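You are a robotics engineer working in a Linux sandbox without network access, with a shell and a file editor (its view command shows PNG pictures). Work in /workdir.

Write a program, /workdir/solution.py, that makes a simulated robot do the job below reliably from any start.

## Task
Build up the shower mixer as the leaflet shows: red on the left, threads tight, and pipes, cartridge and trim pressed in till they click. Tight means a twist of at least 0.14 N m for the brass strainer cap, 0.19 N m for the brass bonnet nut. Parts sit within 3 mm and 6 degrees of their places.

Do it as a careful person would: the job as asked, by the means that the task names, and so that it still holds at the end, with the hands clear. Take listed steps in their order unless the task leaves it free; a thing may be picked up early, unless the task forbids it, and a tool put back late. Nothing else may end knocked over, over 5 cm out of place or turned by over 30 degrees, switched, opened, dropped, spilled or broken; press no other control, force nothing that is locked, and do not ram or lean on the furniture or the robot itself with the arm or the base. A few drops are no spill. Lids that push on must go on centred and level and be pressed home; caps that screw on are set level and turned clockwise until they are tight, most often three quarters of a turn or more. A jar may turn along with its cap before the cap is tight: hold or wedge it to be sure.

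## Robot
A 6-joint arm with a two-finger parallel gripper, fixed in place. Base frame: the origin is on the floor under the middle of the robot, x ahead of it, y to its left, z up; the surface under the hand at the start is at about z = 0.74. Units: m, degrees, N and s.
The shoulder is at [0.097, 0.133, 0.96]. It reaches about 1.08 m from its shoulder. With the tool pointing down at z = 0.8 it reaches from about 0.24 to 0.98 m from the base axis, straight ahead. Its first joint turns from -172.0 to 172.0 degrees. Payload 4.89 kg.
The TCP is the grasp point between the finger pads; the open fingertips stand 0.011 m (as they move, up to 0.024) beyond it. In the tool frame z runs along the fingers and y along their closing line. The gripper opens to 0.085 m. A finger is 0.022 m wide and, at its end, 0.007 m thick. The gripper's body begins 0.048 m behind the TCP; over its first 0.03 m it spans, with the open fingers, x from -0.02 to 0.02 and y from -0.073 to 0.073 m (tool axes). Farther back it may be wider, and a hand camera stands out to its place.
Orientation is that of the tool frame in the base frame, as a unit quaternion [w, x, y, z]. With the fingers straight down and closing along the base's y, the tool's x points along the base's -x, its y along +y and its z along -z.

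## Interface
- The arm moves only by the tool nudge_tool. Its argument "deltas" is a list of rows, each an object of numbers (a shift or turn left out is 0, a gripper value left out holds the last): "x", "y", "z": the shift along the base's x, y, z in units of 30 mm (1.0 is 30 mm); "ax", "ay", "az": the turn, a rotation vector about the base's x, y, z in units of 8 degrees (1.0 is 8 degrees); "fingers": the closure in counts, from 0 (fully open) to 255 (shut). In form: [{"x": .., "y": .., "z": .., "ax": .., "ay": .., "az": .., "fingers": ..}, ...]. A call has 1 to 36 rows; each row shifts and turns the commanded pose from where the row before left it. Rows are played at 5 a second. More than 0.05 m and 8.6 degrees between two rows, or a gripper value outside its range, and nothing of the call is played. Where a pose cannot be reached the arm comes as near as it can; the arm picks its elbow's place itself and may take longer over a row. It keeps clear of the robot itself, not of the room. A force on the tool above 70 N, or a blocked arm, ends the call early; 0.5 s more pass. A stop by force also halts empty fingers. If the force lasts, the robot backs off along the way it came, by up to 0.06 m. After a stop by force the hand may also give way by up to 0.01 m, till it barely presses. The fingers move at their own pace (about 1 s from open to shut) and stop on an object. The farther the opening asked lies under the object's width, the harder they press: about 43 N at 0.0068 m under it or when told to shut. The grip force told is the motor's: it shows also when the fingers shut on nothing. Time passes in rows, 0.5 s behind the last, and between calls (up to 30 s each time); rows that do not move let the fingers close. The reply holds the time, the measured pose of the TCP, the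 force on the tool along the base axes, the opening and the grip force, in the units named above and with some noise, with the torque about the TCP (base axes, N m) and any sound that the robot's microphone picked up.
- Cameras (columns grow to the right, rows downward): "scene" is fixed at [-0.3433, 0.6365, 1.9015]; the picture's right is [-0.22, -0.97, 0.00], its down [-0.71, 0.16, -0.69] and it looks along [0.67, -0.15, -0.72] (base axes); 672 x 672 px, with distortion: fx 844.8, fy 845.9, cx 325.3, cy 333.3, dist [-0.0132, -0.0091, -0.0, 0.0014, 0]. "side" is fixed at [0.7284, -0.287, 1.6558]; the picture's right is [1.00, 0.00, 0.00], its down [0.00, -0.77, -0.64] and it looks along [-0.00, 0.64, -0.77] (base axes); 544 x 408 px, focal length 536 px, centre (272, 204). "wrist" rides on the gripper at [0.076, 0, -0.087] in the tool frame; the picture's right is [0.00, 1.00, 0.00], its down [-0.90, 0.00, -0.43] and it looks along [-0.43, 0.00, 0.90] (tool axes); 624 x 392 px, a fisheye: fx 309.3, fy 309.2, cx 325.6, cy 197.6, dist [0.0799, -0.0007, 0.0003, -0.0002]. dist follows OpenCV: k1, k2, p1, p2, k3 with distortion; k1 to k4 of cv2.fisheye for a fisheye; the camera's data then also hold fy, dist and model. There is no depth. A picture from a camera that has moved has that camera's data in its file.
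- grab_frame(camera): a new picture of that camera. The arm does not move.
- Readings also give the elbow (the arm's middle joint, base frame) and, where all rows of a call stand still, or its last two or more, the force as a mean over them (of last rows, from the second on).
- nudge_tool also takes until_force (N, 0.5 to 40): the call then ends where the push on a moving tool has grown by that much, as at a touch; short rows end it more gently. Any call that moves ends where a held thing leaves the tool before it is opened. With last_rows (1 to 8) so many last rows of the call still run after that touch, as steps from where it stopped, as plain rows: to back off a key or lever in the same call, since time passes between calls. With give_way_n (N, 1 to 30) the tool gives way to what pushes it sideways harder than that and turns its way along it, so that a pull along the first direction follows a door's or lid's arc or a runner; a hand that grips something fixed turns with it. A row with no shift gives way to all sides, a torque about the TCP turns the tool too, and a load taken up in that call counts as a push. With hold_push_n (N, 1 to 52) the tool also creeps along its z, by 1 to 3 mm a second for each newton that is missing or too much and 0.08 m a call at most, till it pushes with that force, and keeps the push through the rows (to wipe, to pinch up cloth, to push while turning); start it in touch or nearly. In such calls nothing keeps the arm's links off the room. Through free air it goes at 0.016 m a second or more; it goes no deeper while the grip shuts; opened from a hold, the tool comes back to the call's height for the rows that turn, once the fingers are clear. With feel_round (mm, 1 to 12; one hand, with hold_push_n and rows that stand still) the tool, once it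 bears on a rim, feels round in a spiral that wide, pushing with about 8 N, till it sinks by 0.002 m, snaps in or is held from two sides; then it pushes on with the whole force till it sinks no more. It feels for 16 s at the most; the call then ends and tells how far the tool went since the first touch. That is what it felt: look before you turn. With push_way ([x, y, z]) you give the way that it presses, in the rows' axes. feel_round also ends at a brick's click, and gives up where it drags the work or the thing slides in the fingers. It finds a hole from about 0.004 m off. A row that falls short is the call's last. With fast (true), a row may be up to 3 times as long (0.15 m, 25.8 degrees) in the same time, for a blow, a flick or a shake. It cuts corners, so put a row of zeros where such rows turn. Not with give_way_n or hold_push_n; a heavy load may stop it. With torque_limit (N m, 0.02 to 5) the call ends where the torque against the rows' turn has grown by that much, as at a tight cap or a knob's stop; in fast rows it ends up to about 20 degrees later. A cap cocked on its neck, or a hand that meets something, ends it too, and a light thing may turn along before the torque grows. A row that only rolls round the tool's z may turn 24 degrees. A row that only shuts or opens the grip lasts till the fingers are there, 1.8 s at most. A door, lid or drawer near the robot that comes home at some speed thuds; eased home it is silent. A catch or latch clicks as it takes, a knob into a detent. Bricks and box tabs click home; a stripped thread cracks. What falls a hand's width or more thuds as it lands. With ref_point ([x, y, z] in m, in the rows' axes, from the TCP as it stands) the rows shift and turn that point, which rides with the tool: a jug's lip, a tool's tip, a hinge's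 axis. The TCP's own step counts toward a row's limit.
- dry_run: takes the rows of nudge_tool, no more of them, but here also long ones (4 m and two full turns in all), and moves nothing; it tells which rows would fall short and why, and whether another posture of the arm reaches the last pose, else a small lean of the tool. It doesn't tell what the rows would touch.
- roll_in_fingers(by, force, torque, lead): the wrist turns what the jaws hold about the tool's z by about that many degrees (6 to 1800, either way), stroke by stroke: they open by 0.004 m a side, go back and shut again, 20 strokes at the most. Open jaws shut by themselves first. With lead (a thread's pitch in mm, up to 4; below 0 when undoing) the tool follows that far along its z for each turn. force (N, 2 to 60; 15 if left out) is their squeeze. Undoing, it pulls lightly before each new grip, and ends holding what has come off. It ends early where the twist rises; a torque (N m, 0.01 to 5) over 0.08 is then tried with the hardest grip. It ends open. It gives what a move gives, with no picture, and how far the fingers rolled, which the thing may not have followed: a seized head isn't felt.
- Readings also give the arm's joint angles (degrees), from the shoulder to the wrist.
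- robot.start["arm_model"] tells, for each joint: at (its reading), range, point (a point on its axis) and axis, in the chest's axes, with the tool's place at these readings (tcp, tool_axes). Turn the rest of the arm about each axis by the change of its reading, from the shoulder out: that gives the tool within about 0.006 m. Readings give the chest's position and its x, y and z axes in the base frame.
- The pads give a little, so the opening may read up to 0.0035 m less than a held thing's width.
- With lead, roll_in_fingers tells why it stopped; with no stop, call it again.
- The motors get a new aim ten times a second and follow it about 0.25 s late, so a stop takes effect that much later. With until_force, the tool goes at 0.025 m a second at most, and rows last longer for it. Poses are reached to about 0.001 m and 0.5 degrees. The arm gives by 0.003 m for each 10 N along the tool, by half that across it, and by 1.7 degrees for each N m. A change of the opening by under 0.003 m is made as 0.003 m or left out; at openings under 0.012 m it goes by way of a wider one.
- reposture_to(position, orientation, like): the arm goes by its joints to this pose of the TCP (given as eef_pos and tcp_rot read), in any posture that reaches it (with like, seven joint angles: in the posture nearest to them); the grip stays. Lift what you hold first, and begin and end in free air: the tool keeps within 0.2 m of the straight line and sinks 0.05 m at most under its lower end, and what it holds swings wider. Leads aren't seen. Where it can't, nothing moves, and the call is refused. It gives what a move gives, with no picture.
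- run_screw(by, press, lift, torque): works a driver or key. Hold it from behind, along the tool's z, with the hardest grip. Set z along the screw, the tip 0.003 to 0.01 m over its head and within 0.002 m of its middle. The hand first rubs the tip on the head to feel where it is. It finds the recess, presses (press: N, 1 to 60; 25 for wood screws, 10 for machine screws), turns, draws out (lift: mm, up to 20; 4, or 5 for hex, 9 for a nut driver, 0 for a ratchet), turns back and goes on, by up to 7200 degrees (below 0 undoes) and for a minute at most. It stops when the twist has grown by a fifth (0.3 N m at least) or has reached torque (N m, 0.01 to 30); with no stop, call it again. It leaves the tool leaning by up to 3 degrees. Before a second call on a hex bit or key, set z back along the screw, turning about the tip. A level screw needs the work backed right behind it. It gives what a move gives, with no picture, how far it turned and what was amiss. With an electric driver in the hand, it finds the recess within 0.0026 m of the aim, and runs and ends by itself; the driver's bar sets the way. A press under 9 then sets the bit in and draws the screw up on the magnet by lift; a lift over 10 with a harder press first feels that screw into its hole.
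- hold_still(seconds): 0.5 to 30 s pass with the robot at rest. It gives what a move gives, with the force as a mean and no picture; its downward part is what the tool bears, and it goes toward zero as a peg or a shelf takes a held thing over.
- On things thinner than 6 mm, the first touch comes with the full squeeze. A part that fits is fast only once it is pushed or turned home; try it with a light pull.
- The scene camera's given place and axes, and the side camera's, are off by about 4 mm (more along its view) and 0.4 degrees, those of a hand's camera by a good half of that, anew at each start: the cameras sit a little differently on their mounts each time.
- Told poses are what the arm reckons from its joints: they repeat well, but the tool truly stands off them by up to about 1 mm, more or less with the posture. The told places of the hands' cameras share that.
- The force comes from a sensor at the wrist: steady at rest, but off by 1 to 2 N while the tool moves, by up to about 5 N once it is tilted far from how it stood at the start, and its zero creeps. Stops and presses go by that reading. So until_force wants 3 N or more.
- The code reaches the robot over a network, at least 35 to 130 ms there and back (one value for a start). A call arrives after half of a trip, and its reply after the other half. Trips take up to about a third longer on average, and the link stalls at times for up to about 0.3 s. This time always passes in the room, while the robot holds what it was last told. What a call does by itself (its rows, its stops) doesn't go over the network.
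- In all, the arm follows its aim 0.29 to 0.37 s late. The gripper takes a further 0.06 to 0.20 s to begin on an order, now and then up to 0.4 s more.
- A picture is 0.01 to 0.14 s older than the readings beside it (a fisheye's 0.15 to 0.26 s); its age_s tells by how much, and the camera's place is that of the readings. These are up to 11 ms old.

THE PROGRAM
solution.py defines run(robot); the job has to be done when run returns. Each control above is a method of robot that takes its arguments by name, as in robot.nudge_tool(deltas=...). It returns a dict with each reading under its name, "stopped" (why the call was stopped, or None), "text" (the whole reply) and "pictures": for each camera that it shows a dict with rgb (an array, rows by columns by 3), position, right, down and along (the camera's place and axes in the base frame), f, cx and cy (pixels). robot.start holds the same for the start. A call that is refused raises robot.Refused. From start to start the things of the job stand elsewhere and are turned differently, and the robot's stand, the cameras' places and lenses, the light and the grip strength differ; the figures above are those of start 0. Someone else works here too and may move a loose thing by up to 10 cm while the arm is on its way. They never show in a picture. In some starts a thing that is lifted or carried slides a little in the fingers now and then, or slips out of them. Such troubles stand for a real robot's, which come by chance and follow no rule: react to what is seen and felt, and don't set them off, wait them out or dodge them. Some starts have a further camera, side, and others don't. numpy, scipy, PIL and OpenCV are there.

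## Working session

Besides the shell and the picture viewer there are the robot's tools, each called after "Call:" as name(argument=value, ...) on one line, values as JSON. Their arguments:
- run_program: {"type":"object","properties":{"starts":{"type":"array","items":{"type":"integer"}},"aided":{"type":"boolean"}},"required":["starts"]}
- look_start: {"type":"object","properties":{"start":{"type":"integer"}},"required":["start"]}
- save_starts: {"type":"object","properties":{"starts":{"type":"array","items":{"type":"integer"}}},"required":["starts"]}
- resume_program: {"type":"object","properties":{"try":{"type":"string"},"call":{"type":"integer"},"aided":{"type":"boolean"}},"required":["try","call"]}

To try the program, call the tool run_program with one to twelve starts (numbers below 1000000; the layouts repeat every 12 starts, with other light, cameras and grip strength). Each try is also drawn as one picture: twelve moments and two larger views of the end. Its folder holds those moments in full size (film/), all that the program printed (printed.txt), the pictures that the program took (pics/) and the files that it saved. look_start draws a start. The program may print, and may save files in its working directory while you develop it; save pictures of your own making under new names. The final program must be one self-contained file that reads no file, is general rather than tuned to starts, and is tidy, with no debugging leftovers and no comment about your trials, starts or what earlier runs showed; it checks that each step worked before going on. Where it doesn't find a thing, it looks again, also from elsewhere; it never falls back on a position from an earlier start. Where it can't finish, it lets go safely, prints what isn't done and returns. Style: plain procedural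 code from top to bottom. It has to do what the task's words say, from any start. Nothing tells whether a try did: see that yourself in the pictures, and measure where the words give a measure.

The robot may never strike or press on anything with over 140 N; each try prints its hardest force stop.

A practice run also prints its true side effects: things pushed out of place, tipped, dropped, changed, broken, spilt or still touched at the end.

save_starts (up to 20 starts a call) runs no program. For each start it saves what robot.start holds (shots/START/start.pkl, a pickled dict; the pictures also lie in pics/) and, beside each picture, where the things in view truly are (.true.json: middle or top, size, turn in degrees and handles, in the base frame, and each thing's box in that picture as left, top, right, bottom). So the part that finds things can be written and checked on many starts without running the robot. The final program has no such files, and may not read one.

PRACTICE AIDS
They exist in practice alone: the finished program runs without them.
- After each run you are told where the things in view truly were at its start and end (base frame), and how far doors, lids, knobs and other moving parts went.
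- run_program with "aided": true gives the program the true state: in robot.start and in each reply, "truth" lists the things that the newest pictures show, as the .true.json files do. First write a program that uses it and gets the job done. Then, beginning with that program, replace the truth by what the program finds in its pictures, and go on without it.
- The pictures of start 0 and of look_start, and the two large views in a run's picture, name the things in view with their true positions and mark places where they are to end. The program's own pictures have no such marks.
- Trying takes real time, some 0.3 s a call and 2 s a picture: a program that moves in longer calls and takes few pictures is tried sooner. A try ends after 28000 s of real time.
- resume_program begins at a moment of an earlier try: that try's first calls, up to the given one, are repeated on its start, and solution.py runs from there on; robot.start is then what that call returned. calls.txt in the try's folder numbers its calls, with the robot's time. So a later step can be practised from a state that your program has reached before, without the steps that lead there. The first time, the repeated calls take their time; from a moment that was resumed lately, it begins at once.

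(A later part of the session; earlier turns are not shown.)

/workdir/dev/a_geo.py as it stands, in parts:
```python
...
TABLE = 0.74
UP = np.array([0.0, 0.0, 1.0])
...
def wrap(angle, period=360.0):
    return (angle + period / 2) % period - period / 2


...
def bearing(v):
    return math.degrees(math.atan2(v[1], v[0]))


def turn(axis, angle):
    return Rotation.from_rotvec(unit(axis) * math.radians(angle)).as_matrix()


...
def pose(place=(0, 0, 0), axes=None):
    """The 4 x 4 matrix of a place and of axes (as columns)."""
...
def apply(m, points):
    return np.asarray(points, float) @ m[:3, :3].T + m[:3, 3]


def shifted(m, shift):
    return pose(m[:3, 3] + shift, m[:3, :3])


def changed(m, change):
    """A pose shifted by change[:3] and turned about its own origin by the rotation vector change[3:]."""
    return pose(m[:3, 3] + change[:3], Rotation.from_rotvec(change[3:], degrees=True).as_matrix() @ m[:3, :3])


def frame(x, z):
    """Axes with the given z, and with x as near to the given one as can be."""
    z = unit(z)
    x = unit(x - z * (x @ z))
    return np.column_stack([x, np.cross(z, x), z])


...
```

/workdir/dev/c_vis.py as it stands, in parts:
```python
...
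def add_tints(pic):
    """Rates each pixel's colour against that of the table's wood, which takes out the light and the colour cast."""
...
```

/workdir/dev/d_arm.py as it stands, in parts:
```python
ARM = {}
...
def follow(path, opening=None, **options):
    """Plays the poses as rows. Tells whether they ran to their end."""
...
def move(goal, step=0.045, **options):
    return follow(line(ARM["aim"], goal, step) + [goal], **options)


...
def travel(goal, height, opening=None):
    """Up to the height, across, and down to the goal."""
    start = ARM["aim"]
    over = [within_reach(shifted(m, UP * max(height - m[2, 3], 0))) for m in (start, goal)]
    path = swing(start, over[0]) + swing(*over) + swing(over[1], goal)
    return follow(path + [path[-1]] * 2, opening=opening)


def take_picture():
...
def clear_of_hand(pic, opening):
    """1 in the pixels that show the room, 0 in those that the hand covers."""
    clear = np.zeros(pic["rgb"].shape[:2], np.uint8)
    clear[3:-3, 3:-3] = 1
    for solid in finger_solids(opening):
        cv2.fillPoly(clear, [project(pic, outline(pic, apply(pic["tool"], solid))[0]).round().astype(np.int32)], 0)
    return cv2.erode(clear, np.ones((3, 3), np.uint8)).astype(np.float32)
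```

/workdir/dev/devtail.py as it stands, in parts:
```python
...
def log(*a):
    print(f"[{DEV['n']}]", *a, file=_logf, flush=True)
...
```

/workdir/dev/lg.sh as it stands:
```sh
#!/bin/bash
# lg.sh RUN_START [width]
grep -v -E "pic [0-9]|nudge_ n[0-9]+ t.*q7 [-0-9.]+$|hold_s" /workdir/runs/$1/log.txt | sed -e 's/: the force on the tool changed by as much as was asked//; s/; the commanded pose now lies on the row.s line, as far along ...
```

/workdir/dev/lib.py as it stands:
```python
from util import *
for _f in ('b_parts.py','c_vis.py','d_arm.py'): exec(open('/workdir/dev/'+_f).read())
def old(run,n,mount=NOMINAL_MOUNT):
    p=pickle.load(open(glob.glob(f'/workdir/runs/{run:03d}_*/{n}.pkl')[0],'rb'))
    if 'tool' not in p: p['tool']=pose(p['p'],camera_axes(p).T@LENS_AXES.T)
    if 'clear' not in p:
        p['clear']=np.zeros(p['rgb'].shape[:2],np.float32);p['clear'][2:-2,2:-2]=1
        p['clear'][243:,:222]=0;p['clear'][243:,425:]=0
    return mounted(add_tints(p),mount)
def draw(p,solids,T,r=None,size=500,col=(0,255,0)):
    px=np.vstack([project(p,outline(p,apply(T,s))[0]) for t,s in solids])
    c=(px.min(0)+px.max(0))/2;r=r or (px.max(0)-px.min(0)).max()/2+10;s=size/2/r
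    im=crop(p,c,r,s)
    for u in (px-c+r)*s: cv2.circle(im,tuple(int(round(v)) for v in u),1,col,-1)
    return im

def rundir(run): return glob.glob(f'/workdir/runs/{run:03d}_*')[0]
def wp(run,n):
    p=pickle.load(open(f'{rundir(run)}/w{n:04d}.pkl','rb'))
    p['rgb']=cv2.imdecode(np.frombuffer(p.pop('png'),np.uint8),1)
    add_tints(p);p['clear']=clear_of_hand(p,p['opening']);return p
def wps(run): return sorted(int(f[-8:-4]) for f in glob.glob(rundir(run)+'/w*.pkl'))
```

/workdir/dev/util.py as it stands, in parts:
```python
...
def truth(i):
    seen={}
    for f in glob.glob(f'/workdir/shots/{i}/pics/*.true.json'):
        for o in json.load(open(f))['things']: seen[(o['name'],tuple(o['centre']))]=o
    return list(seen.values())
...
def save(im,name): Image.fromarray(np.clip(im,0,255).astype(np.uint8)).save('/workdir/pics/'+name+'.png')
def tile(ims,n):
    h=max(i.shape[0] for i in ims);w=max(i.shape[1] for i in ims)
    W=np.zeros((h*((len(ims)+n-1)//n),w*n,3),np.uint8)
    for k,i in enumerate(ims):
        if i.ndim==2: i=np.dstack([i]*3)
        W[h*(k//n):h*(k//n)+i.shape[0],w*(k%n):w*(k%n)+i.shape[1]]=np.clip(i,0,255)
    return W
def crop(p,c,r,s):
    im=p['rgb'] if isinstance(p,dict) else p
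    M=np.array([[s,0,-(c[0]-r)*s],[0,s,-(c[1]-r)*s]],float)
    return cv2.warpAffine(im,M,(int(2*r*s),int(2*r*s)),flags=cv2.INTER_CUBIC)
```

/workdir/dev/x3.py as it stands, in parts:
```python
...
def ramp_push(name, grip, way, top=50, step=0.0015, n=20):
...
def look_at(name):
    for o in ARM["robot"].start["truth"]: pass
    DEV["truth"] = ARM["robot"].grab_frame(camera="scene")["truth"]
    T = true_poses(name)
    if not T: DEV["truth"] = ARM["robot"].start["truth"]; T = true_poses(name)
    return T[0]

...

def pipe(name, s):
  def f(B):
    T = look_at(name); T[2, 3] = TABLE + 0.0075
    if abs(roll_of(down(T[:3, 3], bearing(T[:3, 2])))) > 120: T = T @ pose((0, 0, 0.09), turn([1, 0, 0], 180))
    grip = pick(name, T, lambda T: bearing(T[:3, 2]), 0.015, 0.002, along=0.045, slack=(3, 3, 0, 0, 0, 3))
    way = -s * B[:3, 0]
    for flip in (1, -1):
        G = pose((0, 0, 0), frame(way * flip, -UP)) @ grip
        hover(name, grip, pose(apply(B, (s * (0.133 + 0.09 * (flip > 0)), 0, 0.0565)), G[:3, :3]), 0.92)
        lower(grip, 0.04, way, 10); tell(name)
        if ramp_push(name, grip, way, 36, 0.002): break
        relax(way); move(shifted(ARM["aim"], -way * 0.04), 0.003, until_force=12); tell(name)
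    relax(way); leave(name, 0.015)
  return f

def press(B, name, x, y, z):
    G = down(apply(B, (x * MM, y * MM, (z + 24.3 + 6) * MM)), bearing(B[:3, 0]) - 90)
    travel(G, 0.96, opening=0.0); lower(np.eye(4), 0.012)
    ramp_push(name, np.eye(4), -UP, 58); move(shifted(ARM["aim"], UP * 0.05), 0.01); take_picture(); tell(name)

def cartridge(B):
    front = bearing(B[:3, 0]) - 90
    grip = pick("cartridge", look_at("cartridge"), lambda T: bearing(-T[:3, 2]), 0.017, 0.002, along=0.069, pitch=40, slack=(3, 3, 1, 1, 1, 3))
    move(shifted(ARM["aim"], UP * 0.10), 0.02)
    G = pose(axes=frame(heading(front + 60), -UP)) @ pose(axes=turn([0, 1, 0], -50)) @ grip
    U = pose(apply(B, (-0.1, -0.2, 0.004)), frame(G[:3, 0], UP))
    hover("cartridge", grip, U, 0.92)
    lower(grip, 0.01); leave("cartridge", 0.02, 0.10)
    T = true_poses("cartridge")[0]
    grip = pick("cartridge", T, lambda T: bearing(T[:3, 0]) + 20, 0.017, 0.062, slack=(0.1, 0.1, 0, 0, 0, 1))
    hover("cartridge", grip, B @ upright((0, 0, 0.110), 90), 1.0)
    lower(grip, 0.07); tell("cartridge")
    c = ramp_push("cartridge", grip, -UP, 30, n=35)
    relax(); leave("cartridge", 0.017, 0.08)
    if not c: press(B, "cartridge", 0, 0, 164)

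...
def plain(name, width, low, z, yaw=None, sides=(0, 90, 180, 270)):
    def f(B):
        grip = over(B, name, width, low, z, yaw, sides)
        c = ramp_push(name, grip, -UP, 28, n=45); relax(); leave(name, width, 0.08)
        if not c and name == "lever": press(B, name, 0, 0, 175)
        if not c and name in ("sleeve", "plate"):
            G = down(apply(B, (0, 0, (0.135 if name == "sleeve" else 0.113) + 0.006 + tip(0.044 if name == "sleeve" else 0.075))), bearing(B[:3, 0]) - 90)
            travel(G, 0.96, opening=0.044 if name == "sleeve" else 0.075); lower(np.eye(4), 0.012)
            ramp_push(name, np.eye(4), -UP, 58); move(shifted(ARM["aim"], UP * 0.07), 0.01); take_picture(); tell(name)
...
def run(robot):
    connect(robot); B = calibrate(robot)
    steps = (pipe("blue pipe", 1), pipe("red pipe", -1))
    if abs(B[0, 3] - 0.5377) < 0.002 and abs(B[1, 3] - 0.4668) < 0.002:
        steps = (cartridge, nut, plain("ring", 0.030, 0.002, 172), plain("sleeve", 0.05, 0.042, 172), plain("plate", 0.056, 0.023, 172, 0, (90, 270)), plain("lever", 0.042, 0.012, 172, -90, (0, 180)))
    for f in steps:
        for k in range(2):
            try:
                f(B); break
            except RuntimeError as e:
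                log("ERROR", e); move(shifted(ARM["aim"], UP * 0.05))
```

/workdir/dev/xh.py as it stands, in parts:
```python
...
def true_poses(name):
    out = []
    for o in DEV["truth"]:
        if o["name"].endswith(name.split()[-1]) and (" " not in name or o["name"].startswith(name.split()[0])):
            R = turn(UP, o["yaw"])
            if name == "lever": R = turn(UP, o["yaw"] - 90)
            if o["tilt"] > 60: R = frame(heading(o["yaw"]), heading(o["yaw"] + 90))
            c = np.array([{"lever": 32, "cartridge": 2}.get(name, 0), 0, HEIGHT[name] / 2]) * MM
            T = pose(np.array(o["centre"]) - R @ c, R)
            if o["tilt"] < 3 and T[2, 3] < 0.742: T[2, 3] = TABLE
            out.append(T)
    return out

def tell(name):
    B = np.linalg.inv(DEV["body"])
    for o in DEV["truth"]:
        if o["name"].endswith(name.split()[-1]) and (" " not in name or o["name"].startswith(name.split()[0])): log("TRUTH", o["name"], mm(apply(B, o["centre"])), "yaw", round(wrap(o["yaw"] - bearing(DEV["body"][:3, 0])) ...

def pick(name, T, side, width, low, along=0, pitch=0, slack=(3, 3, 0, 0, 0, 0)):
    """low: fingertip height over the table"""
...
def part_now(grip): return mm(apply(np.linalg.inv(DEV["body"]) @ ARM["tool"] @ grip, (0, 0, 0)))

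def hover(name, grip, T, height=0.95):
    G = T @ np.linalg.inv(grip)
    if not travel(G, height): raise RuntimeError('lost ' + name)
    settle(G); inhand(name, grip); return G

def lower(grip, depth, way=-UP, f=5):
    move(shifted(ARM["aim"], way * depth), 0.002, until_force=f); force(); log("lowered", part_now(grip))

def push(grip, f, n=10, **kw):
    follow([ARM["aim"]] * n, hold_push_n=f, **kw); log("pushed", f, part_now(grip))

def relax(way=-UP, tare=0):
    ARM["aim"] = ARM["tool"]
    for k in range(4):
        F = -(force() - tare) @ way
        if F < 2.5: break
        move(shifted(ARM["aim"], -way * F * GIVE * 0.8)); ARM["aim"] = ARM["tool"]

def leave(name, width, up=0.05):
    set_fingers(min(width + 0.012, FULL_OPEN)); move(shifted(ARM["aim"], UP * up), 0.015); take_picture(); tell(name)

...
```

```bash
cd /workdir/dev; cat >> lib.py <<'E'
def wq(d,n):
    p=pickle.load(open(f'/workdir/runs/{d}/w{n:04d}.pkl','rb'))
    p['rgb']=cv2.imdecode(np.frombuffer(p.pop('png'),np.uint8),1)
    add_tints(p);p['clear']=clear_of_hand(p,p['opening']);return p
def wqs(d): return sorted(int(f[-8:-4]) for f in glob.glob(f'/workdir/runs/{d}/w*.pkl'))
E
cat > t9.py <<'E'
from lib import *
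ims=[]
for d,n in (('011_start5',22),('011_start5',43),('011_start5',82),('011_start10',17),('011_start10',38),('011_start10',76)):
    ims.append(crop(wq(d,n),(325,210),130,250/130))
save(tile(ims,3),'a')
for i in range(12):
    T={o['name']:o for o in truth(i)}
    y0=0 if i==7 else -45
    print(i,[(n[:4],round(wrap(T[n]['yaw']-y0))) for n in ('red supply pipe','blue supply pipe','valve cartridge','chrome trim plate','shower lever')], T.get('leaflet',{}).get('yaw'))
E
python3 t9.py
```

```text
0 [('red ', -98), ('blue', -51), ('valv', 21), ('chro', 78), ('show', 96)] None
1 [('red ', -70), ('blue', -126), ('valv', -55), ('chro', 98), ('show', -71)] None
2 [('red ', -85), ('blue', -106), ('valv', 17), ('chro', 168), ('show', -21)] None
3 [('red ', -56), ('blue', -126), ('valv', 162), ('chro', -20), ('show', 44)] None
4 [('red ', -87), ('blue', -86), ('valv', -101), ('chro', -47), ('show', 36)] None
5 [('red ', -93), ('blue', -121), ('valv', -171), ('chro', -139), ('show', -6)] None
6 [('red ', -97), ('blue', -83), ('valv', 139), ('chro', 125), ('show', 62)] None
7 [('red ', 96), ('blue', -95), ('valv', -62), ('chro', -151), ('show', -173)] None
8 [('red ', -85), ('blue', -128), ('valv', -114), ('chro', 163), ('show', 98)] None
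9 [('red ', -70), ('blue', -77), ('valv', -142), ('chro', 142), ('show', -53)] None
10 [('red ', -79), ('blue', -95), ('valv', 15), ('chro', 115), ('show', -82)] None
11 [('red ', -76), ('blue', -67), ('valv', 29), ('chro', -95), ('show', 166)] None
```

View /workdir/pics/a.png

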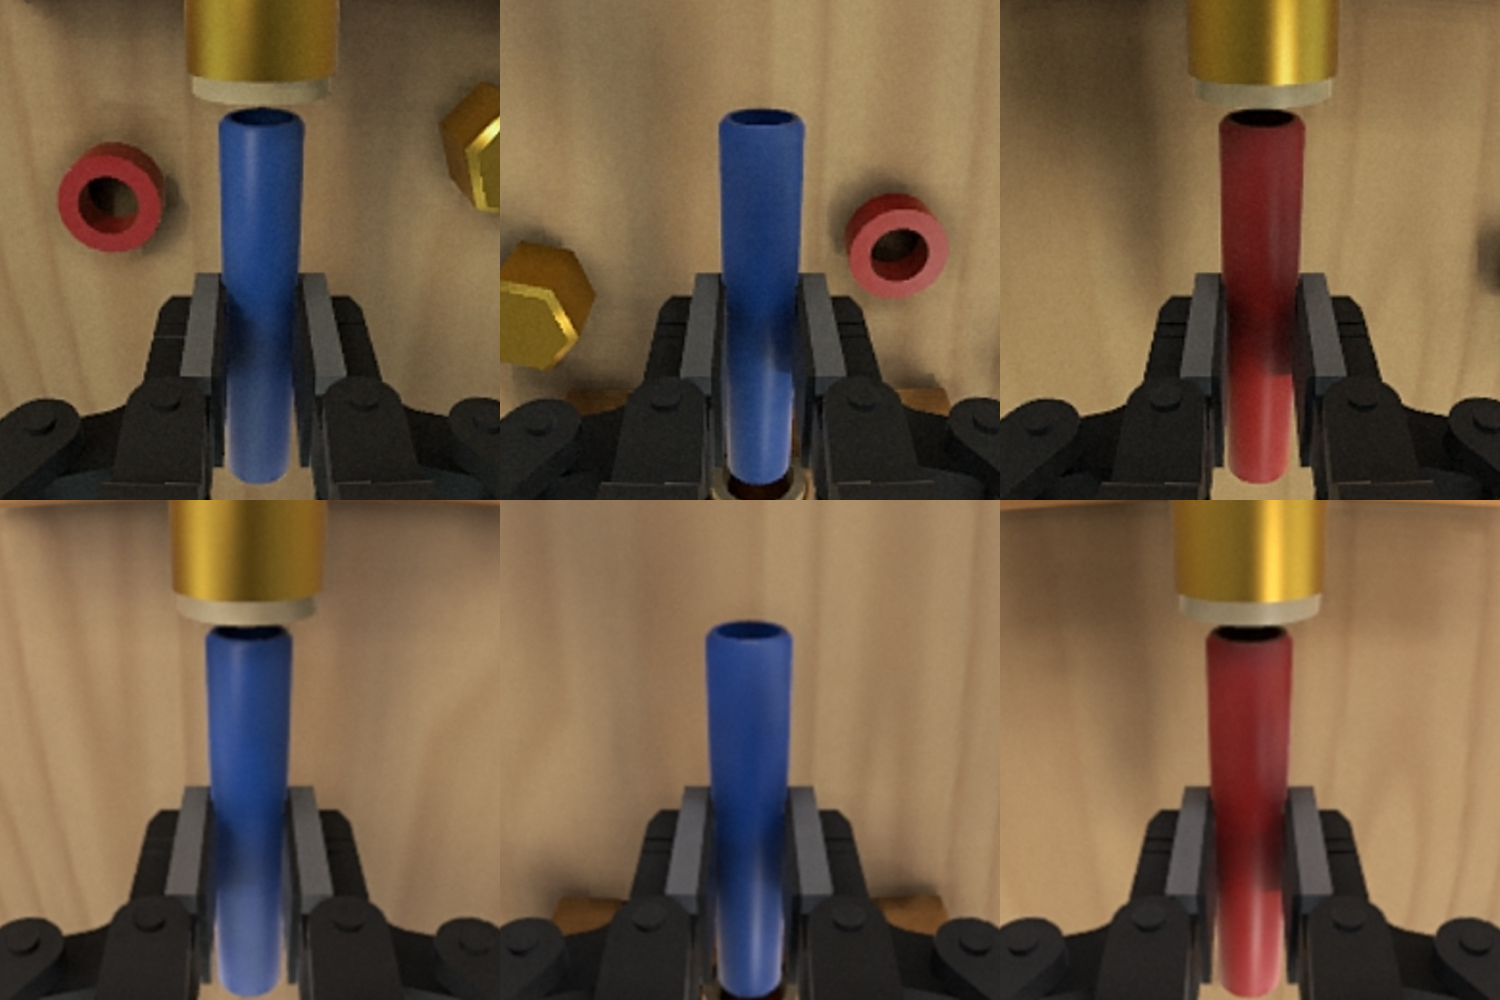

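```bash
cd /workdir/dev
python3 - <<'E'
s=open('xh.py').read()
s=s.replace('''            if o["tilt"] > 60''','''            if name == "cartridge": R = turn(UP, o["yaw"] + 90)
            if o["tilt"] > 60''')
open('xh.py','w').write(s)
s=open('x3.py').read()
a=s.index('def pipe(name, s)');b=s.index('def press(B')
s=s[:a]+'''def pipe(name, s):
  def f(B):
    T = look_at(name); T[2, 3] = TABLE + 0.0075; way = -s * B[:3, 0]
    if T[:3, 2] @ way < 0: T = T @ pose((0, 0, 0.09), turn([1, 0, 0], 180))
    grip = pick(name, T, lambda T: bearing(T[:3, 2]), 0.015, 0.002, along=0.04, slack=(3, 3, 0, 0, 0, 3))
    G = pose((0, 0, 0), frame(way, -UP)) @ grip
    hover(name, grip, pose(apply(B, (s * (0.133 + 0.09), 0, 0.0563)), G[:3, :3]), 0.92)
    lower(grip, 0.04, way, 10); tell(name); out = []
    for k in range(12):
        follow([changed(ARM["aim"], np.r_[way * 0.0018 - UP * 0.00012, np.cross(-UP, way) * 0.17])]); F = np.array(ARM["reply"]["ft_force"])
        out.append((round(-F @ way), round(F[2]), part_now(grip)[0])); c = "heard" in ARM["reply"]["text"]
        if c or -F @ way > 44: break
    log("ramp", name, *out, c); take_picture(); tell(name)
    relax(way); leave(name, 0.015)
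    if c: return
    G = pose(apply(B, (s * 0.212, 0, 0.053 + 0.024 - 0.009)), frame(way, -UP))
    travel(G, 0.87, opening=0.0); lower(np.eye(4), 0.02, way)
    ramp_push(name, np.eye(4), way, 58, 0.002)
    move(shifted(ARM["aim"], -way * 0.04), 0.01); take_picture(); tell(name)
  return f

'''+s[b:]
s=s.replace("slack=(0.1, 0.1, 0, 0, 0, 1))","slack=(2, 2, 0, 0, 0, 3))").replace("lambda T: bearing(T[:3, 0]) + 20, 0.017, 0.062","lambda T: bearing(T[:3, 0]) + 90, 0.017, 0.062")
s=s.replace('''plain("lever", 0.042, 0.012, 172, -90, (0, 180)))''','''plain("lever", 0.042, 0.012, 172, -90, (0, 180)), plain("button", 0.026, 0.008, 190))''')
s=s.replace('''name in ("sleeve", "plate")''','''name in ("plate",)''').replace("ramp_push(name, grip, -UP, 28, n=45)","ramp_push(name, grip, -UP, 12 if name in ('ring', 'sleeve') else 26, 0.002, n=35)")
open('x3.py','w').write(s)
E
cat a_geo.py b_parts.py c_vis.py d_arm.py xh.py x3.py devtail.py > ../solution.py; python3 -m py_compile ../solution.py
```

```text
(no output)
```

Call:
run_program(starts=[1,5,10,4,9], aided=true)

```text
start 1: the program ran to its end; ended at 426 s after 272 calls; force stops 0; side effects: none; picture: runs/012_start1/film.png
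truly, at the start (base frame, m): inlet strainer middle [0.511, 0.608, 0.76], turned 45.0 degrees; inlet strainer middle [0.476, 0.376, 0.76], turned 93.0 degrees; red limit ring middle [0.808, 0.48, 0.746], turned 100.0 degrees; chrome sleeve middle [0.828, 0.171, 0.77], turned 147.0 degrees; red supply pipe middle [0.379, 0.691, 0.748], turned -115.0 degrees; brass strainer cap middle [0.636, 0.514, 0.753], turned 119.0 degrees; blue supply pipe middle [0.794, 0.35, 0.748], turned -171.0 degrees; brass strainer cap middle [0.404, 0.462, 0.753], turned 153.0 degrees; valve cartridge middle [0.312, 0.632, 0.753], turned -100.0 degrees; brass bonnet nut middle [0.614, 0.265, 0.749], turned 139.0 degrees; chrome trim plate middle [0.402, 0.778, 0.763], turned 53.0 degrees; shower lever middle [0.872, 0.398, 0.755], turned -116.0 degrees; white lever button middle [0.683, 0.485, 0.748], turned -59.0 degrees
truly, at the end (base frame, m): inlet strainer middle [0.511, 0.608, 0.76], turned 45.0 degrees; inlet strainer middle [0.476, 0.376, 0.76], turned 93.0 degrees; red limit ring middle [0.538, 0.467, 0.856], turned 135.0 degrees; chrome sleeve middle [0.538, 0.466, 0.845], turned -135.0 degrees; red supply pipe middle [0.378, 0.691, 0.748], turned -115.0 degrees; brass strainer cap middle [0.636, 0.514, 0.753], turned 119.0 degrees; blue supply pipe middle [0.794, 0.35, 0.748], turned -171.0 degrees; brass strainer cap middle [0.404, 0.462, 0.753], turned 153.0 degrees; valve cartridge middle [0.539, 0.468, 0.845], turned -42.0 degrees; brass bonnet nut middle [0.537, 0.467, 0.841], turned 135.0 degrees; chrome trim plate middle [0.537, 0.467, 0.858], turned -41.0 degrees; shower lever middle [0.515, 0.444, 0.893], turned -45.0 degrees; white lever button middle [0.538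, 0.467, 0.91], turned -46.0 degrees; leaflet middle [0.766, 0.73, 0.873], turned -47.0 degrees

start 5: the program ran to its end; ended at 122 s after 82 calls; force stops 0; side effects: none; picture: runs/012_start5/film.png
truly, at the start (base frame, m): inlet strainer middle [0.316, 0.504, 0.76], turned -96.0 degrees; inlet strainer middle [0.5, 0.354, 0.76], turned -18.0 degrees; red limit ring middle [0.593, 0.352, 0.746], turned -144.0 degrees; chrome sleeve middle [0.908, 0.258, 0.77], turned 15.0 degrees; red supply pipe middle [0.298, 0.725, 0.748], turned -138.0 degrees; brass strainer cap middle [0.194, 0.684, 0.753], turned 10.0 degrees; blue supply pipe middle [0.708, 0.361, 0.748], turned -166.0 degrees; brass strainer cap middle [0.659, 0.443, 0.753], turned 4.0 degrees; valve cartridge middle [0.271, 0.542, 0.753], turned 144.0 degrees; brass bonnet nut middle [0.734, 0.475, 0.749], turned -136.0 degrees; chrome trim plate middle [0.264, 0.885, 0.757], turned 176.0 degrees; shower lever middle [0.779, 0.262, 0.755], turned -51.0 degrees; white lever button middle [0.491, 0.22, 0.748], turned 32.0 degrees
truly, at the end (base frame, m): inlet strainer middle [0.316, 0.504, 0.76], turned -96.0 degrees; inlet strainer middle [0.5, 0.354, 0.76], turned -18.0 degrees; red limit ring middle [0.593, 0.352, 0.746], turned -144.0 degrees; chrome sleeve middle [0.908, 0.258, 0.77], turned 15.0 degrees; red supply pipe middle [0.397, 0.608, 0.796], turned 51.0 degrees; brass strainer cap middle [0.194, 0.684, 0.753], turned 10.0 degrees; blue supply pipe middle [0.608, 0.397, 0.796], turned 45.0 degrees; brass strainer cap middle [0.659, 0.443, 0.753], turned 4.0 degrees; valve cartridge middle [0.271, 0.542, 0.753], turned 144.0 degrees; brass bonnet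 nut middle [0.734, 0.475, 0.749], turned -136.0 degrees; chrome trim plate middle [0.264, 0.885, 0.757], turned 176.0 degrees; shower lever middle [0.779, 0.262, 0.755], turned -51.0 degrees; white lever button middle [0.491, 0.22, 0.748], turned 32.0 degrees; trim plate rest middle [0.375, 0.834, 0.746], turned -48.0 degrees; leaflet middle [0.744, 0.686, 0.873], turned -44.0 degrees

start 10: the program ran to its end; ended at 121 s after 81 calls; force stops 0; side effects: none; picture: runs/012_start10/film.png
truly, at the start (base frame, m): inlet strainer middle [0.487, 0.729, 0.76], turned -93.0 degrees; inlet strainer middle [0.771, 0.418, 0.76], turned 102.0 degrees; red limit ring middle [0.796, 0.138, 0.746], turned -120.0 degrees; chrome sleeve middle [0.558, 0.599, 0.77], turned -51.0 degrees; red supply pipe middle [0.37, 0.666, 0.748], turned -124.0 degrees; brass strainer cap middle [0.232, 0.781, 0.753], turned 62.0 degrees; blue supply pipe middle [0.677, 0.414, 0.748], turned -140.0 degrees; brass strainer cap middle [0.667, 0.198, 0.753], turned -73.0 degrees; valve cartridge middle [0.221, 0.659, 0.753], turned -30.0 degrees; brass bonnet nut middle [0.325, 0.372, 0.749], turned -162.0 degrees; chrome trim plate middle [0.369, 0.918, 0.759], turned 70.0 degrees; shower lever middle [0.849, 0.294, 0.755], turned -127.0 degrees; white lever button middle [0.452, 0.411, 0.748], turned -163.0 degrees
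truly, at the end (base frame, m): inlet strainer middle [0.487, 0.729, 0.76], turned -93.0 degrees; inlet strainer middle [0.771, 0.418, 0.76], turned 102.0 degrees; red limit ring middle [0.796, 0.138, 0.746], turned -120.0 degrees; chrome sleeve middle [0.558, 0.599, 0.77], turned -51.0 degrees; red supply pipe middle [0.397, 0.608, 0.796], turned -138.0 degrees; brass strainer cap middle [0.232, 0.781, 0.753], turned 62.0 degrees; blue supply pipe middle [0.608, 0.397, 0.796], turned 50.0 degrees; brass strainer cap middle [0.667, 0.198, 0.753], turned -73.0 degrees; valve cartridge middle [0.221, 0.659, 0.753], turned -30.0 degrees; brass bonnet nut middle [0.325, 0.372, 0.749], turned -162.0 degrees; chrome trim plate middle [0.369, 0.918, 0.759], turned 70.0 degrees; shower lever middle [0.849, 0.294, 0.755], turned -127.0 degrees; white lever button middle [0.452, 0.411, 0.748], turned -163.0 degrees; trim plate rest middle [0.391, 0.864, 0.746], turned -25.0 degrees; leaflet middle [0.746, 0.665, 0.873], turned -45.0 degrees

start 4: the program ran to its end; ended at 114 s after 80 calls; force stops 0; side effects: none; picture: runs/012_start4/film.png
truly, at the start (base frame, m): inlet strainer middle [0.363, 0.478, 0.76], turned 13.0 degrees; inlet strainer middle [0.676, 0.616, 0.76], turned 165.0 degrees; red limit ring middle [0.74, 0.324, 0.746], turned 8.0 degrees; chrome sleeve middle [0.501, 0.422, 0.77], turned 54.0 degrees; red supply pipe middle [0.405, 0.787, 0.748], turned -132.0 degrees; brass strainer cap middle [0.433, 0.674, 0.753], turned -47.0 degrees; blue supply pipe middle [0.712, 0.517, 0.748], turned -131.0 degrees; brass strainer cap middle [0.854, 0.274, 0.753], turned -71.0 degrees; valve cartridge middle [0.158, 0.701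, 0.753], turned -146.0 degrees; brass bonnet nut middle [0.628, 0.351, 0.749], turned -72.0 degrees; chrome trim plate middle [0.398, 0.965, 0.757], turned -92.0 degrees; shower lever middle [0.821, 0.41, 0.755], turned -9.0 degrees; white lever button middle [0.599, 0.683, 0.748], turned -59.0 degrees
truly, at the end (base frame, m): inlet strainer middle [0.363, 0.478, 0.76], turned 13.0 degrees; inlet strainer middle [0.676, 0.616, 0.76], turned 165.0 degrees; red limit ring middle [0.74, 0.324, 0.746], turned 8.0 degrees; chrome sleeve middle [0.501, 0.422, 0.77], turned 54.0 degrees; red supply pipe middle [0.432, 0.643, 0.796], turned 56.0 degrees; brass strainer cap middle [0.433, 0.674, 0.753], turned -47.0 degrees; blue supply pipe middle [0.643, 0.432, 0.796], turned -140.0 degrees; brass strainer cap middle [0.854, 0.274, 0.753], turned -71.0 degrees; valve cartridge middle [0.158, 0.701, 0.753], turned -146.0 degrees; brass bonnet nut middle [0.628, 0.351, 0.749], turned -72.0 degrees; chrome trim plate middle [0.398, 0.965, 0.757], turned -92.0 degrees; shower lever middle [0.821, 0.41, 0.755], turned -9.0 degrees; white lever button middle [0.599, 0.683, 0.748], turned -59.0 degrees; trim plate rest middle [0.47, 0.903, 0.746], turned -42.0 degrees; leaflet middle [0.781, 0.782, 0.873], turned -45.0 degrees

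start 9: the program ran to its end; ended at 101 s after 69 calls; force stops 0; side effects: none; picture: runs/012_start9/film.png
truly, at the start (base frame, m): inlet strainer middle [0.615, 0.203, 0.76], turned 104.0 degrees; inlet strainer middle [0.998, 0.221, 0.76], turned 129.0 degrees; red limit ring middle [0.892, -0.012, 0.746], turned 172.0 degrees; chrome sleeve middle [0.675, 0.404, 0.77], turned -18.0 degrees; red supply pipe middle [0.554, 0.535, 0.748], turned -115.0 degrees; brass strainer cap middle [0.473, 0.229, 0.753], turned 128.0 degrees; blue supply pipe middle [0.797, 0.193, 0.748], turned -122.0 degrees; brass strainer cap middle [0.986, 0.088, 0.753], turned -3.0 degrees; valve cartridge middle [0.371, 0.368, 0.753], turned 173.0 degrees; brass bonnet nut middle [0.804, 0.01, 0.749], turned 55.0 degrees; chrome trim plate middle [0.541, 0.672, 0.762], turned 97.0 degrees; shower lever middle [0.839, 0.275, 0.755], turned -98.0 degrees; white lever button middle [0.704, 0.154, 0.748], turned -140.0 degrees
truly, at the end (base frame, m): inlet strainer middle [0.615, 0.203, 0.76], turned 104.0 degrees; inlet strainer middle [0.998, 0.221, 0.76], turned 129.0 degrees; red limit ring middle [0.892, -0.012, 0.746], turned 172.0 degrees; chrome sleeve middle [0.675, 0.404, 0.77], turned -18.0 degrees; red supply pipe middle [0.538, 0.395, 0.796], turned 53.0 degrees; brass strainer cap middle [0.473, 0.229, 0.753], turned 128.0 degrees; blue supply pipe middle [0.749, 0.184, 0.796], turned 50.0 degrees; brass strainer cap middle [0.986, 0.088, 0.753], turned -3.0 degrees; valve cartridge middle [0.371, 0.368, 0.753], turned 173.0 degrees; brass bonnet nut middle [0.804, 0.01, 0.749], turned 55.0 degrees; chrome trim plate middle [0.541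, 0.672, 0.762], turned 97.0 degrees; shower lever middle [0.839, 0.275, 0.755], turned -98.0 degrees; white lever button middle [0.704, 0.154, 0.748], turned -140.0 degrees; trim plate rest middle [0.582, 0.665, 0.746], turned -25.0 degrees; leaflet middle [0.938, 0.48, 0.873], turned -46.0 degrees
```

```bash
cd /workdir/dev; for s in 5 10 4 9; do ./lg.sh 012_start$s 400 | grep -E "ramp|ERROR|reach"; echo; done; ./lg.sh 012_start1 600 | grep -v -E "grip|n7 until|until_force"
```

```text
[16] ERROR empty blue pipe
[39] ramp blue pipe (6, -1, 195.2) (11, 0, 195.2) (16, -1, 195.1) (18, -2, 195.1) (23, -1, 195.0) (28, -1, 195.1) (32, 0, 195.0) (37, -1, 195.0) (41, -2, 194.9) (43, -3, 193.9) True
[71] ramp red pipe (6, 0, -195.6) (9, 0, -195.5) (15, 1, -195.4) (18, 0, -195.4) (24, 1, -195.3) (28, -1, -194.4) True

[31] ramp blue pipe (6, -1, 195.6) (12, -1, 195.6) (15, -2, 195.6) (20, -3, 195.5) (23, -2, 195.5) (28, -3, 195.6) (34, -2, 195.4) (37, -2, 195.4) (43, -2, 195.4) (45, -2, 194.3) True
[70] ramp red pipe (5, -1, -195.4) (12, -1, -195.4) (14, 0, -195.3) (20, -1, -195.3) (26, -2, -195.3) (29, 0, -195.2) (34, 0, -195.1) (40, 0, -194.9) (41, -2, -194.2) True

[32] ramp blue pipe (6, -2, 195.3) (12, -2, 195.3) (13, -2, 195.3) (19, 0, 195.3) (24, 0, 195.2) (26, -1, 195.2) (32, -2, 195.1) (37, -2, 195.2) (39, -2, 195.1) (44, -3, 194.4) True
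[68] ramp red pipe (7, -1, -195.4) (12, -2, -195.4) (14, -1, -195.3) (20, -2, -195.3) (25, -2, -195.3) (28, 0, -195.2) (34, -2, -195.3) (36, -1, -194.4) True

[28] ramp blue pipe (5, 0, 194.9) (8, -1, 194.9) (14, -1, 194.8) (19, -1, 194.8) (23, -2, 194.7) (26, -4, 194.0) True
[58] ramp red pipe (7, 1, -195.2) (10, 0, -195.2) (16, 1, -195.1) (19, 1, -195.0) (23, 2, -194.2) True

[8] body [0.5376 0.4668 0.74  ] -44.993438317108726 0.7798098024871982 [-0.6, 1.7, 1.3]
[12] fit cartridge [-1.1, -0.5, -0.9] [ 0.2 -0.1  0.4] 0.71
[25] inhand cartridge [-0.6, 0.2, 1.0] [-0.  -3.2  0. ] 0.54
[25] TRUTH valve cartridge [-98.9, -199.0, 58.0] yaw -18 tilt 0 [0.744, 0.851]
[27] lowered [-100.5, -200.0, -0.5]
[30] TRUTH valve cartridge [-98.9, -199.0, 53.0] yaw -18 tilt 0 [0.74, 0.846]
[32] fit cartridge [0.0, 0.4, 0.0] [ 0.   0.  -2.5] 0.44
[38] inhand cartridge [0.1, -0.2, -0.9] [ 0.3 -1.   0. ] 0.56
[38] TRUTH valve cartridge [0.1, 1.8, 163.0] yaw 3 tilt 0 [0.85, 0.956]
[40] lowered [-0.1, 0.4, 76.1]
[40] TRUTH valve cartridge [0.1, 1.8, 129.0] yaw 3 tilt 0 [0.816, 0.922]
[61]  n1 t 96.9 [-0.6, 0.1, 139.5] F [-0.4, -2.8, 17.2] Mz 0.0 op 16.8 61.0 q7 77.8 heard: snap
[61] ramp cartridge (3, 76.1) (6, 76.1) (9, 75.0) (10, 74.7) (11, 73.6) (8, 71.9) (9, 70.2) (9, 68.5) (11, 68.1) (12, 66.4) (15, 66.0) (13, 64.3) (12, 62.5) (13, 60.8) (15, 60.4) (17, 59.2) (19, 59.1) (18, 57.8) (21, 56.9) (18, 54.7) (17, 52.9) CLICK
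[62] TRUTH valve cartridge [0.1, 1.8, 106.0] yaw 3 tilt 0 [0.793, 0.899]
[72] TRUTH valve cartridge [0.1, 1.8, 105.0] yaw 3 tilt 0 [0.792, 0.899]
[75] fit nut [0.2, 0.3, 0.0] [0. 0. 0.] 0.86
[85] inhand nut [-0.6, -0.0, 0.6] [ 0.2 -0.9 -0. ] 0.74
[85] TRUTH brass bonnet nut [0.8, -0.3, 181.0] yaw 180 tilt 0 [0.912, 0.93]
[87] lowered [0.1, -1.1, 105.4]
[87] TRUTH brass bonnet nut [0.1, -1.0, 114.0] yaw 180 tilt 0 [0.845, 0.863]
[91]  n15 hold_push_n=5 torque_limit=0.12 t 148.7 [0.1, -0.9, 131.1] F [-0.2, 0.4, 5.1] Mz 0.03 op 44.4 57.3 q7 165.1
[91] stroke [0.1, -0.9, 104.2]
[92] TRUTH brass bonnet nut [-0.6, -0.3, 106.0] yaw -150 tilt 0 [0.837, 0.855]
[96]  n15 hold_push_n=5 torque_limit=0.12 t 160.7 [0.1, -0.5, 127.5] F [-0.8, -2.5, 4.6] Mz 0.04 op 44.4 58.8 q7 164.9
[96] stroke [-0.0, -0.7, 100.6]
[97] TRUTH brass bonnet nut [-0.6, -0.3, 104.0] yaw -120 tilt 0 [0.835, 0.853]
[101]  n15 hold_push_n=5 torque_limit=0.12 t 173.0 [-0.2, -0.6, 124.4] F [-0.1, -0.8, 4.4] Mz 0.02 op 44.4 58.3 q7 164.7
[101] stroke [-0.1, -0.5, 97.5]
[102] TRUTH brass bonnet nut [-0.6, -0.3, 103.0] yaw -90 tilt 0 [0.834, 0.852]
[106]  n15 hold_push_n=5 torque_limit=0.12 t 186.5 [-0.2, -0.6, 120.6] F [0.1, -0.7, 4.2] Mz 0.04 op 44.4 57.9 q7 165.6
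[106] stroke [-0.3, -0.8, 93.7]
[107] TRUTH brass bonnet nut [-0.6, -0.3, 102.0] yaw -60 tilt 0 [0.833, 0.851]
[111]  n15 hold_push_n=5 torque_limit=0.12 t 196.4 [-0.3, 0.1, 117.8] F [0.9, -0.1, 0.9] Mz -0.21 op 44.4 58.1 q7 -61.1 stopped in row 7: the torque grew by the amount asked; the commanded pose is now the measured one
[111] stroke [-0.3, -0.0, 90.9]
[112] TRUTH brass bonnet nut [-0.6, -0.3, 101.0] yaw -163 tilt 0 [0.832, 0.85]
[118] TRUTH brass bonnet nut [-0.6, -0.3, 101.0] yaw 180 tilt 0 [0.832, 0.85]
[121] fit ring [0.6, -0.3, 0.0] [0. 0. 0.] 1.0
[130] inhand ring [-0.9, 0.0, 0.9] [ 0.1 -1.  -0. ] 0.96
[130] TRUTH red limit ring [-0.6, -0.3, 178.0] yaw 180 tilt 0 [0.912, 0.924]
[132] lowered [-0.6, 0.5, 110.0]
[132] TRUTH red limit ring [0.1, 0.4, 116.0] yaw 180 tilt 0 [0.85, 0.862]
[135] ramp ring (4, 110.0) (8, 109.9) (13, 109.9) 
[136] TRUTH red limit ring [0.1, 0.4, 116.0] yaw 180 tilt 0 [0.85, 0.862]
[147] TRUTH red limit ring [0.1, 0.4, 116.0] yaw 180 tilt 0 [0.85, 0.862]
[150] fit sleeve [0.5, 0.1, 0.0] [0. 0. 0.] 0.86
[161] inhand sleeve [0.0, 0.2, 0.0] [-0.1 -0.1 -0. ] 0.53
[161] TRUTH chrome sleeve [0.1, -1.0, 202.0] yaw -90 tilt 0 [0.912, 0.972]
[164] lowered [0.2, 0.2, 75.1]
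[164] TRUTH chrome sleeve [0.1, 0.4, 105.0] yaw -90 tilt 0 [0.815, 0.875]
[166] ramp sleeve (10, 75.1) (13, 75.1) 
[167] TRUTH chrome sleeve [0.1, 0.4, 105.0] yaw -90 tilt 0 [0.815, 0.875]
[178] TRUTH chrome sleeve [0.8, -0.3, 105.0] yaw -90 tilt 0 [0.815, 0.875]
[181] fit plate [-0.2, -0.1, 0.0] [ 0.   0.  -0.3] 0.9
[193] inhand plate [-0.3, 0.0, 1.8] [-0.3  0.2 -0. ] 0.52
[193] TRUTH chrome trim plate [0.1, 0.4, 180.0] yaw 4 tilt 0 [0.91, 0.931]
[195] lowered [0.1, -0.2, 111.3]
[195] TRUTH chrome trim plate [0.1, 0.4, 119.0] yaw 4 tilt 0 [0.849, 0.869]
[201]  n1 t 335.4 [-0.4, 0.1, 140.4] F [-0.8, -7.0, 21.9] Mz -0.08 op 56.7 57.9 q7 -11.9 heard: snap
[201] ramp plate (3, 111.3) (7, 111.2) (11, 111.1) (15, 111.1) (20, 111.0) (22, 110.0) CLICK
[202] TRUTH chrome trim plate [-0.6, -0.3, 118.0] yaw 4 tilt 0 [0.848, 0.868]
[213] TRUTH chrome trim plate [-0.6, -0.3, 118.0] yaw 4 tilt 0 [0.848, 0.868]
[216] fit lever [0.9, -0.4, 0.0] [0.  0.  0.7] 0.53
[222] inhand lever [-1.1, 0.5, -0.1] [-2.1 -3.6  0. ] 0.45
[222] TRUTH shower lever [0.8, -32.8, 188.0] yaw 0 tilt 0 [0.912, 0.943]
[224] lowered [0.1, 0.6, 139.9]
[224] TRUTH shower lever [0.1, -32.1, 155.0] yaw 0 tilt 0 [0.88, 0.91]
[231]  n1 t 376.8 [-0.2, 0.6, 172.3] F [-1.0, -3.0, 24.0] Mz 0.01 op 42.0 59.1 q7 -12.4 heard: snap
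[231] ramp lever (5, 139.8) (8, 139.7) (11, 139.6) (16, 139.6) (19, 139.5) (22, 139.0) (24, 137.8) CLICK
[232] TRUTH shower lever [-0.6, -31.4, 153.0] yaw 0 tilt 0 [0.878, 0.909]
[243] TRUTH shower lever [-0.6, -31.4, 153.0] yaw 0 tilt 0 [0.878, 0.909]
[246] fit button [-0.4, -0.5, 0.0] [0. 0. 0.] 0.84
[253] inhand button [0.4, -0.2, 0.2] [ 0.1  0.4 -0. ] 0.45
[253] TRUTH white lever button [-0.6, -0.3, 198.0] yaw -1 tilt 0 [0.93, 0.946]
[255] lowered [0.2, -0.2, 163.6]
[255] TRUTH white lever button [0.1, 0.4, 171.0] yaw -1 tilt 0 [0.903, 0.92]
[260]  n1 t 413.7 [-0.1, -0.2, 194.3] F [-1.1, -1.8, 18.9] Mz 0.01 op 26.1 60.7 q7 -11.8 heard: snap
[260] ramp button (5, 163.5) (9, 163.4) (12, 163.1) (17, 163.1) (19, 162.0) CLICK
[261] TRUTH white lever button [0.1, 0.4, 170.0] yaw -1 tilt 0 [0.902, 0.918]
[272] TRUTH white lever button [0.1, 0.4, 170.0] yaw -1 tilt 0 [0.902, 0.918]
[272] done, real s 452
```

```bash
cd /workdir/dev
sed -n 14,30p ../runs/012_start5/log.txt | cut -c1-260;  grep -E "^\[(8[6-9]|9[0-9]|10[0-9]|11[0-7])\]" ../runs/012_start1/log.txt | grep nudge | cut -c1-130; cat > t7.py <<'E'
from lib import *
import sys
d=sys.argv[1]
ims=[wq(d,int(n))['rgb'] if n.isdigit() else cv2.resize(np.array(Image.open(glob.glob(f'/workdir/runs/{d}/film/{n[1:]}_*')[0]).convert('RGB')),(624,392),interpolation=cv2.INTER_AREA) for n in sys.argv[2:]]
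save(tile(ims,2 if len(ims)<5 else 3),'a')
E
python3 t7.py 012_start1 32 38 85 130 161 193 222 253 272
```

```text
[13]    . nudge_ n7 until_force=8 t 31.1 [248.4, 42.2, 26.4] F [0.1, -0.1, 0.5] Mz 0.01 op 28.9 0.1 q7 94.3
[14]    . nudge_ n3 t 32.5 [249.1, 43.2, 26.0] F [-0.2, 0.4, 0.6] Mz 0.0 op 28.9 0.0 q7 94.2
[15]    . nudge_ n2 t 34.2 [249.1, 43.2, 26.0] F [-0.2, 0.2, 0.5] Mz 0.0 op 0.0 53.4 q7 94.2
[16]    pic 16
[16] grip [-39.9, 0.4, 18.5]
[16] ERROR empty blue pipe
[17]    . nudge_ n3 t 35.7 [248.9, 43.1, 76.3] F [0.0, -0.3, -0.4] Mz -0.01 op 0.0 52.6 q7 94.2
[19]    . nudge_ n13 t 39.1 [202.3, -1.3, 75.8] F [0.5, 0.5, 0.4] Mz 0.01 op 28.9 0.1 q7 91.3
[20]    pic 20
[20] fit blue pipe [-0.3, -0.1, 0.0] [ 0.   0.  -0.4] 0.72
[21]    . nudge_ n7 until_force=8 t 42.1 [203.0, -1.8, 26.6] F [0.6, 0.1, 0.8] Mz 0.0 op 28.9 0.0 q7 91.5
[22]    . nudge_ n2 t 44.1 [203.0, -1.8, 26.6] F [0.5, 0.0, 0.8] Mz 0.01 op 15.5 65.2 q7 91.5
[23]    pic 23
[23] grip [-39.7, 0.4, 19.0]
[24]    . nudge_ n13 t 47.5 [183.2, -0.1, 74.9] F [0.3, 0.6, -0.2] Mz 0.0 op 15.5 65.8 q7 67.1
[25]    . nudge_ n3 t 48.9 [183.0, 0.1, 75.9] F [-0.1, -0.1, 0.3] Mz 0.01 op 15.5 65.7 q7 66.9
[26]    . nudge_ n3 t 50.2 [183.0, 0.1, 75.4] F [0.3, 0.1, 0.1] Mz 0.0 op 15.5 66.1 q7 67.0
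[86]    . nudge_ n36 until_force=6 t 138.5 [0.1, -1.0, 132.3] F [-0.3, -0.3, 1.4] Mz 0.0 op 44.4 58.9 q7 -12.1 stopped in row 36: 
[88]    . nudge_ n2 t 141.0 [0.1, -1.0, 132.3] F [-0.1, 0.1, 1.1] Mz 0.0 op 56.4 0.0 q7 -12.1
[89]    . nudge_ n7 t 143.1 [-0.0, -0.7, 132.3] F [0.3, -0.7, 0.8] Mz 0.0 op 56.4 0.1 q7 -165.2
[90]    . nudge_ n2 t 144.7 [-0.2, -0.7, 132.5] F [0.2, -0.7, 0.8] Mz 0.0 op 44.4 57.2 q7 -165.1
[91]    . nudge_ n15 hold_push_n=5 torque_limit=0.12 t 148.7 [0.1, -0.9, 131.1] F [-0.2, 0.4, 5.1] Mz 0.03 op 44.4 57.3 q7 165.1
[93]    . nudge_ n2 t 150.5 [-0.0, -1.0, 131.1] F [0.2, 0.1, 0.7] Mz 0.0 op 56.1 0.0 q7 165.1
[94]    . nudge_ n15 t 154.2 [-0.4, -0.7, 128.9] F [0.4, -0.4, 0.7] Mz -0.02 op 56.1 0.1 q7 -165.2
[95]    . nudge_ n2 t 155.8 [-0.4, -0.6, 129.0] F [0.3, -0.2, 0.8] Mz -0.01 op 44.4 58.2 q7 -165.2
[96]    . nudge_ n15 hold_push_n=5 torque_limit=0.12 t 160.7 [0.1, -0.5, 127.5] F [-0.8, -2.5, 4.6] Mz 0.04 op 44.4 58.8 q7 164.9
[98]    . nudge_ n2 t 162.6 [0.1, -0.5, 127.5] F [-0.1, -1.1, 0.3] Mz -0.01 op 56.4 0.1 q7 164.9
[99]    . nudge_ n15 t 166.2 [-0.3, -0.5, 124.9] F [-0.5, 0.1, 0.2] Mz 0.02 op 56.4 0.0 q7 -165.2
[100]    . nudge_ n2 t 168.1 [-0.3, -0.9, 125.6] F [0.3, -0.3, 0.1] Mz -0.01 op 44.4 57.6 q7 -165.1
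[101]    . nudge_ n15 hold_push_n=5 torque_limit=0.12 t 173.0 [-0.2, -0.6, 124.4] F [-0.1, -0.8, 4.4] Mz 0.02 op 44.4 58.3 q7 164.
[103]    . nudge_ n2 t 174.9 [-0.2, -0.6, 124.4] F [0.1, 0.2, -0.1] Mz -0.01 op 56.4 0.0 q7 164.7
[104]    . nudge_ n15 t 178.6 [0.2, -0.5, 121.8] F [0.6, -0.3, 0.5] Mz -0.03 op 56.4 0.1 q7 -164.9
[105]    . nudge_ n2 t 180.3 [-0.3, -0.5, 121.9] F [0.3, -0.4, 0.4] Mz -0.02 op 44.4 58.4 q7 -164.8
[106]    . nudge_ n15 hold_push_n=5 torque_limit=0.12 t 186.5 [-0.2, -0.6, 120.6] F [0.1, -0.7, 4.2] Mz 0.04 op 44.4 57.9 q7 165.6
[108]    . nudge_ n2 t 188.5 [-0.2, -0.6, 120.6] F [0.4, 0.5, -0.3] Mz -0.01 op 56.4 0.1 q7 165.6
[109]    . nudge_ n15 t 192.1 [-0.2, -0.4, 118.1] F [0.3, -0.6, 0.3] Mz -0.02 op 56.4 0.0 q7 -165.3
[110]    . nudge_ n2 t 194.0 [-0.4, -0.4, 118.3] F [0.2, -0.1, 0.6] Mz -0.02 op 44.4 58.5 q7 -165.2
[111]    . nudge_ n15 hold_push_n=5 torque_limit=0.12 t 196.4 [-0.3, 0.1, 117.8] F [0.9, -0.1, 0.9] Mz -0.21 op 44.4 58.1 q7 -61.1
[113]    . nudge_ n1 t 197.3 [-0.3, 0.1, 117.7] F [0.4, -0.3, 0.4] Mz 0.28 op 44.4 58.4 q7 -54.0
[114]    . nudge_ n1 t 198.2 [-0.2, 0.2, 117.7] F [0.1, -0.1, 0.0] Mz 0.31 op 44.4 59.1 q7 -46.2
[115]    . nudge_ n1 t 199.0 [-0.2, 0.2, 117.6] F [0.7, 0.1, -0.1] Mz 0.41 op 44.4 57.5 q7 -38.3
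[116]    . nudge_ n2 t 200.5 [-0.2, 0.2, 117.6] F [0.5, -0.2, -0.2] Mz -0.02 op 57.3 0.1 q7 -37.5
[117]    . nudge_ n7 t 202.6 [-0.4, 0.1, 197.6] F [-0.1, -0.6, -0.2] Mz -0.04 op 57.3 0.0 q7 -37.5
```

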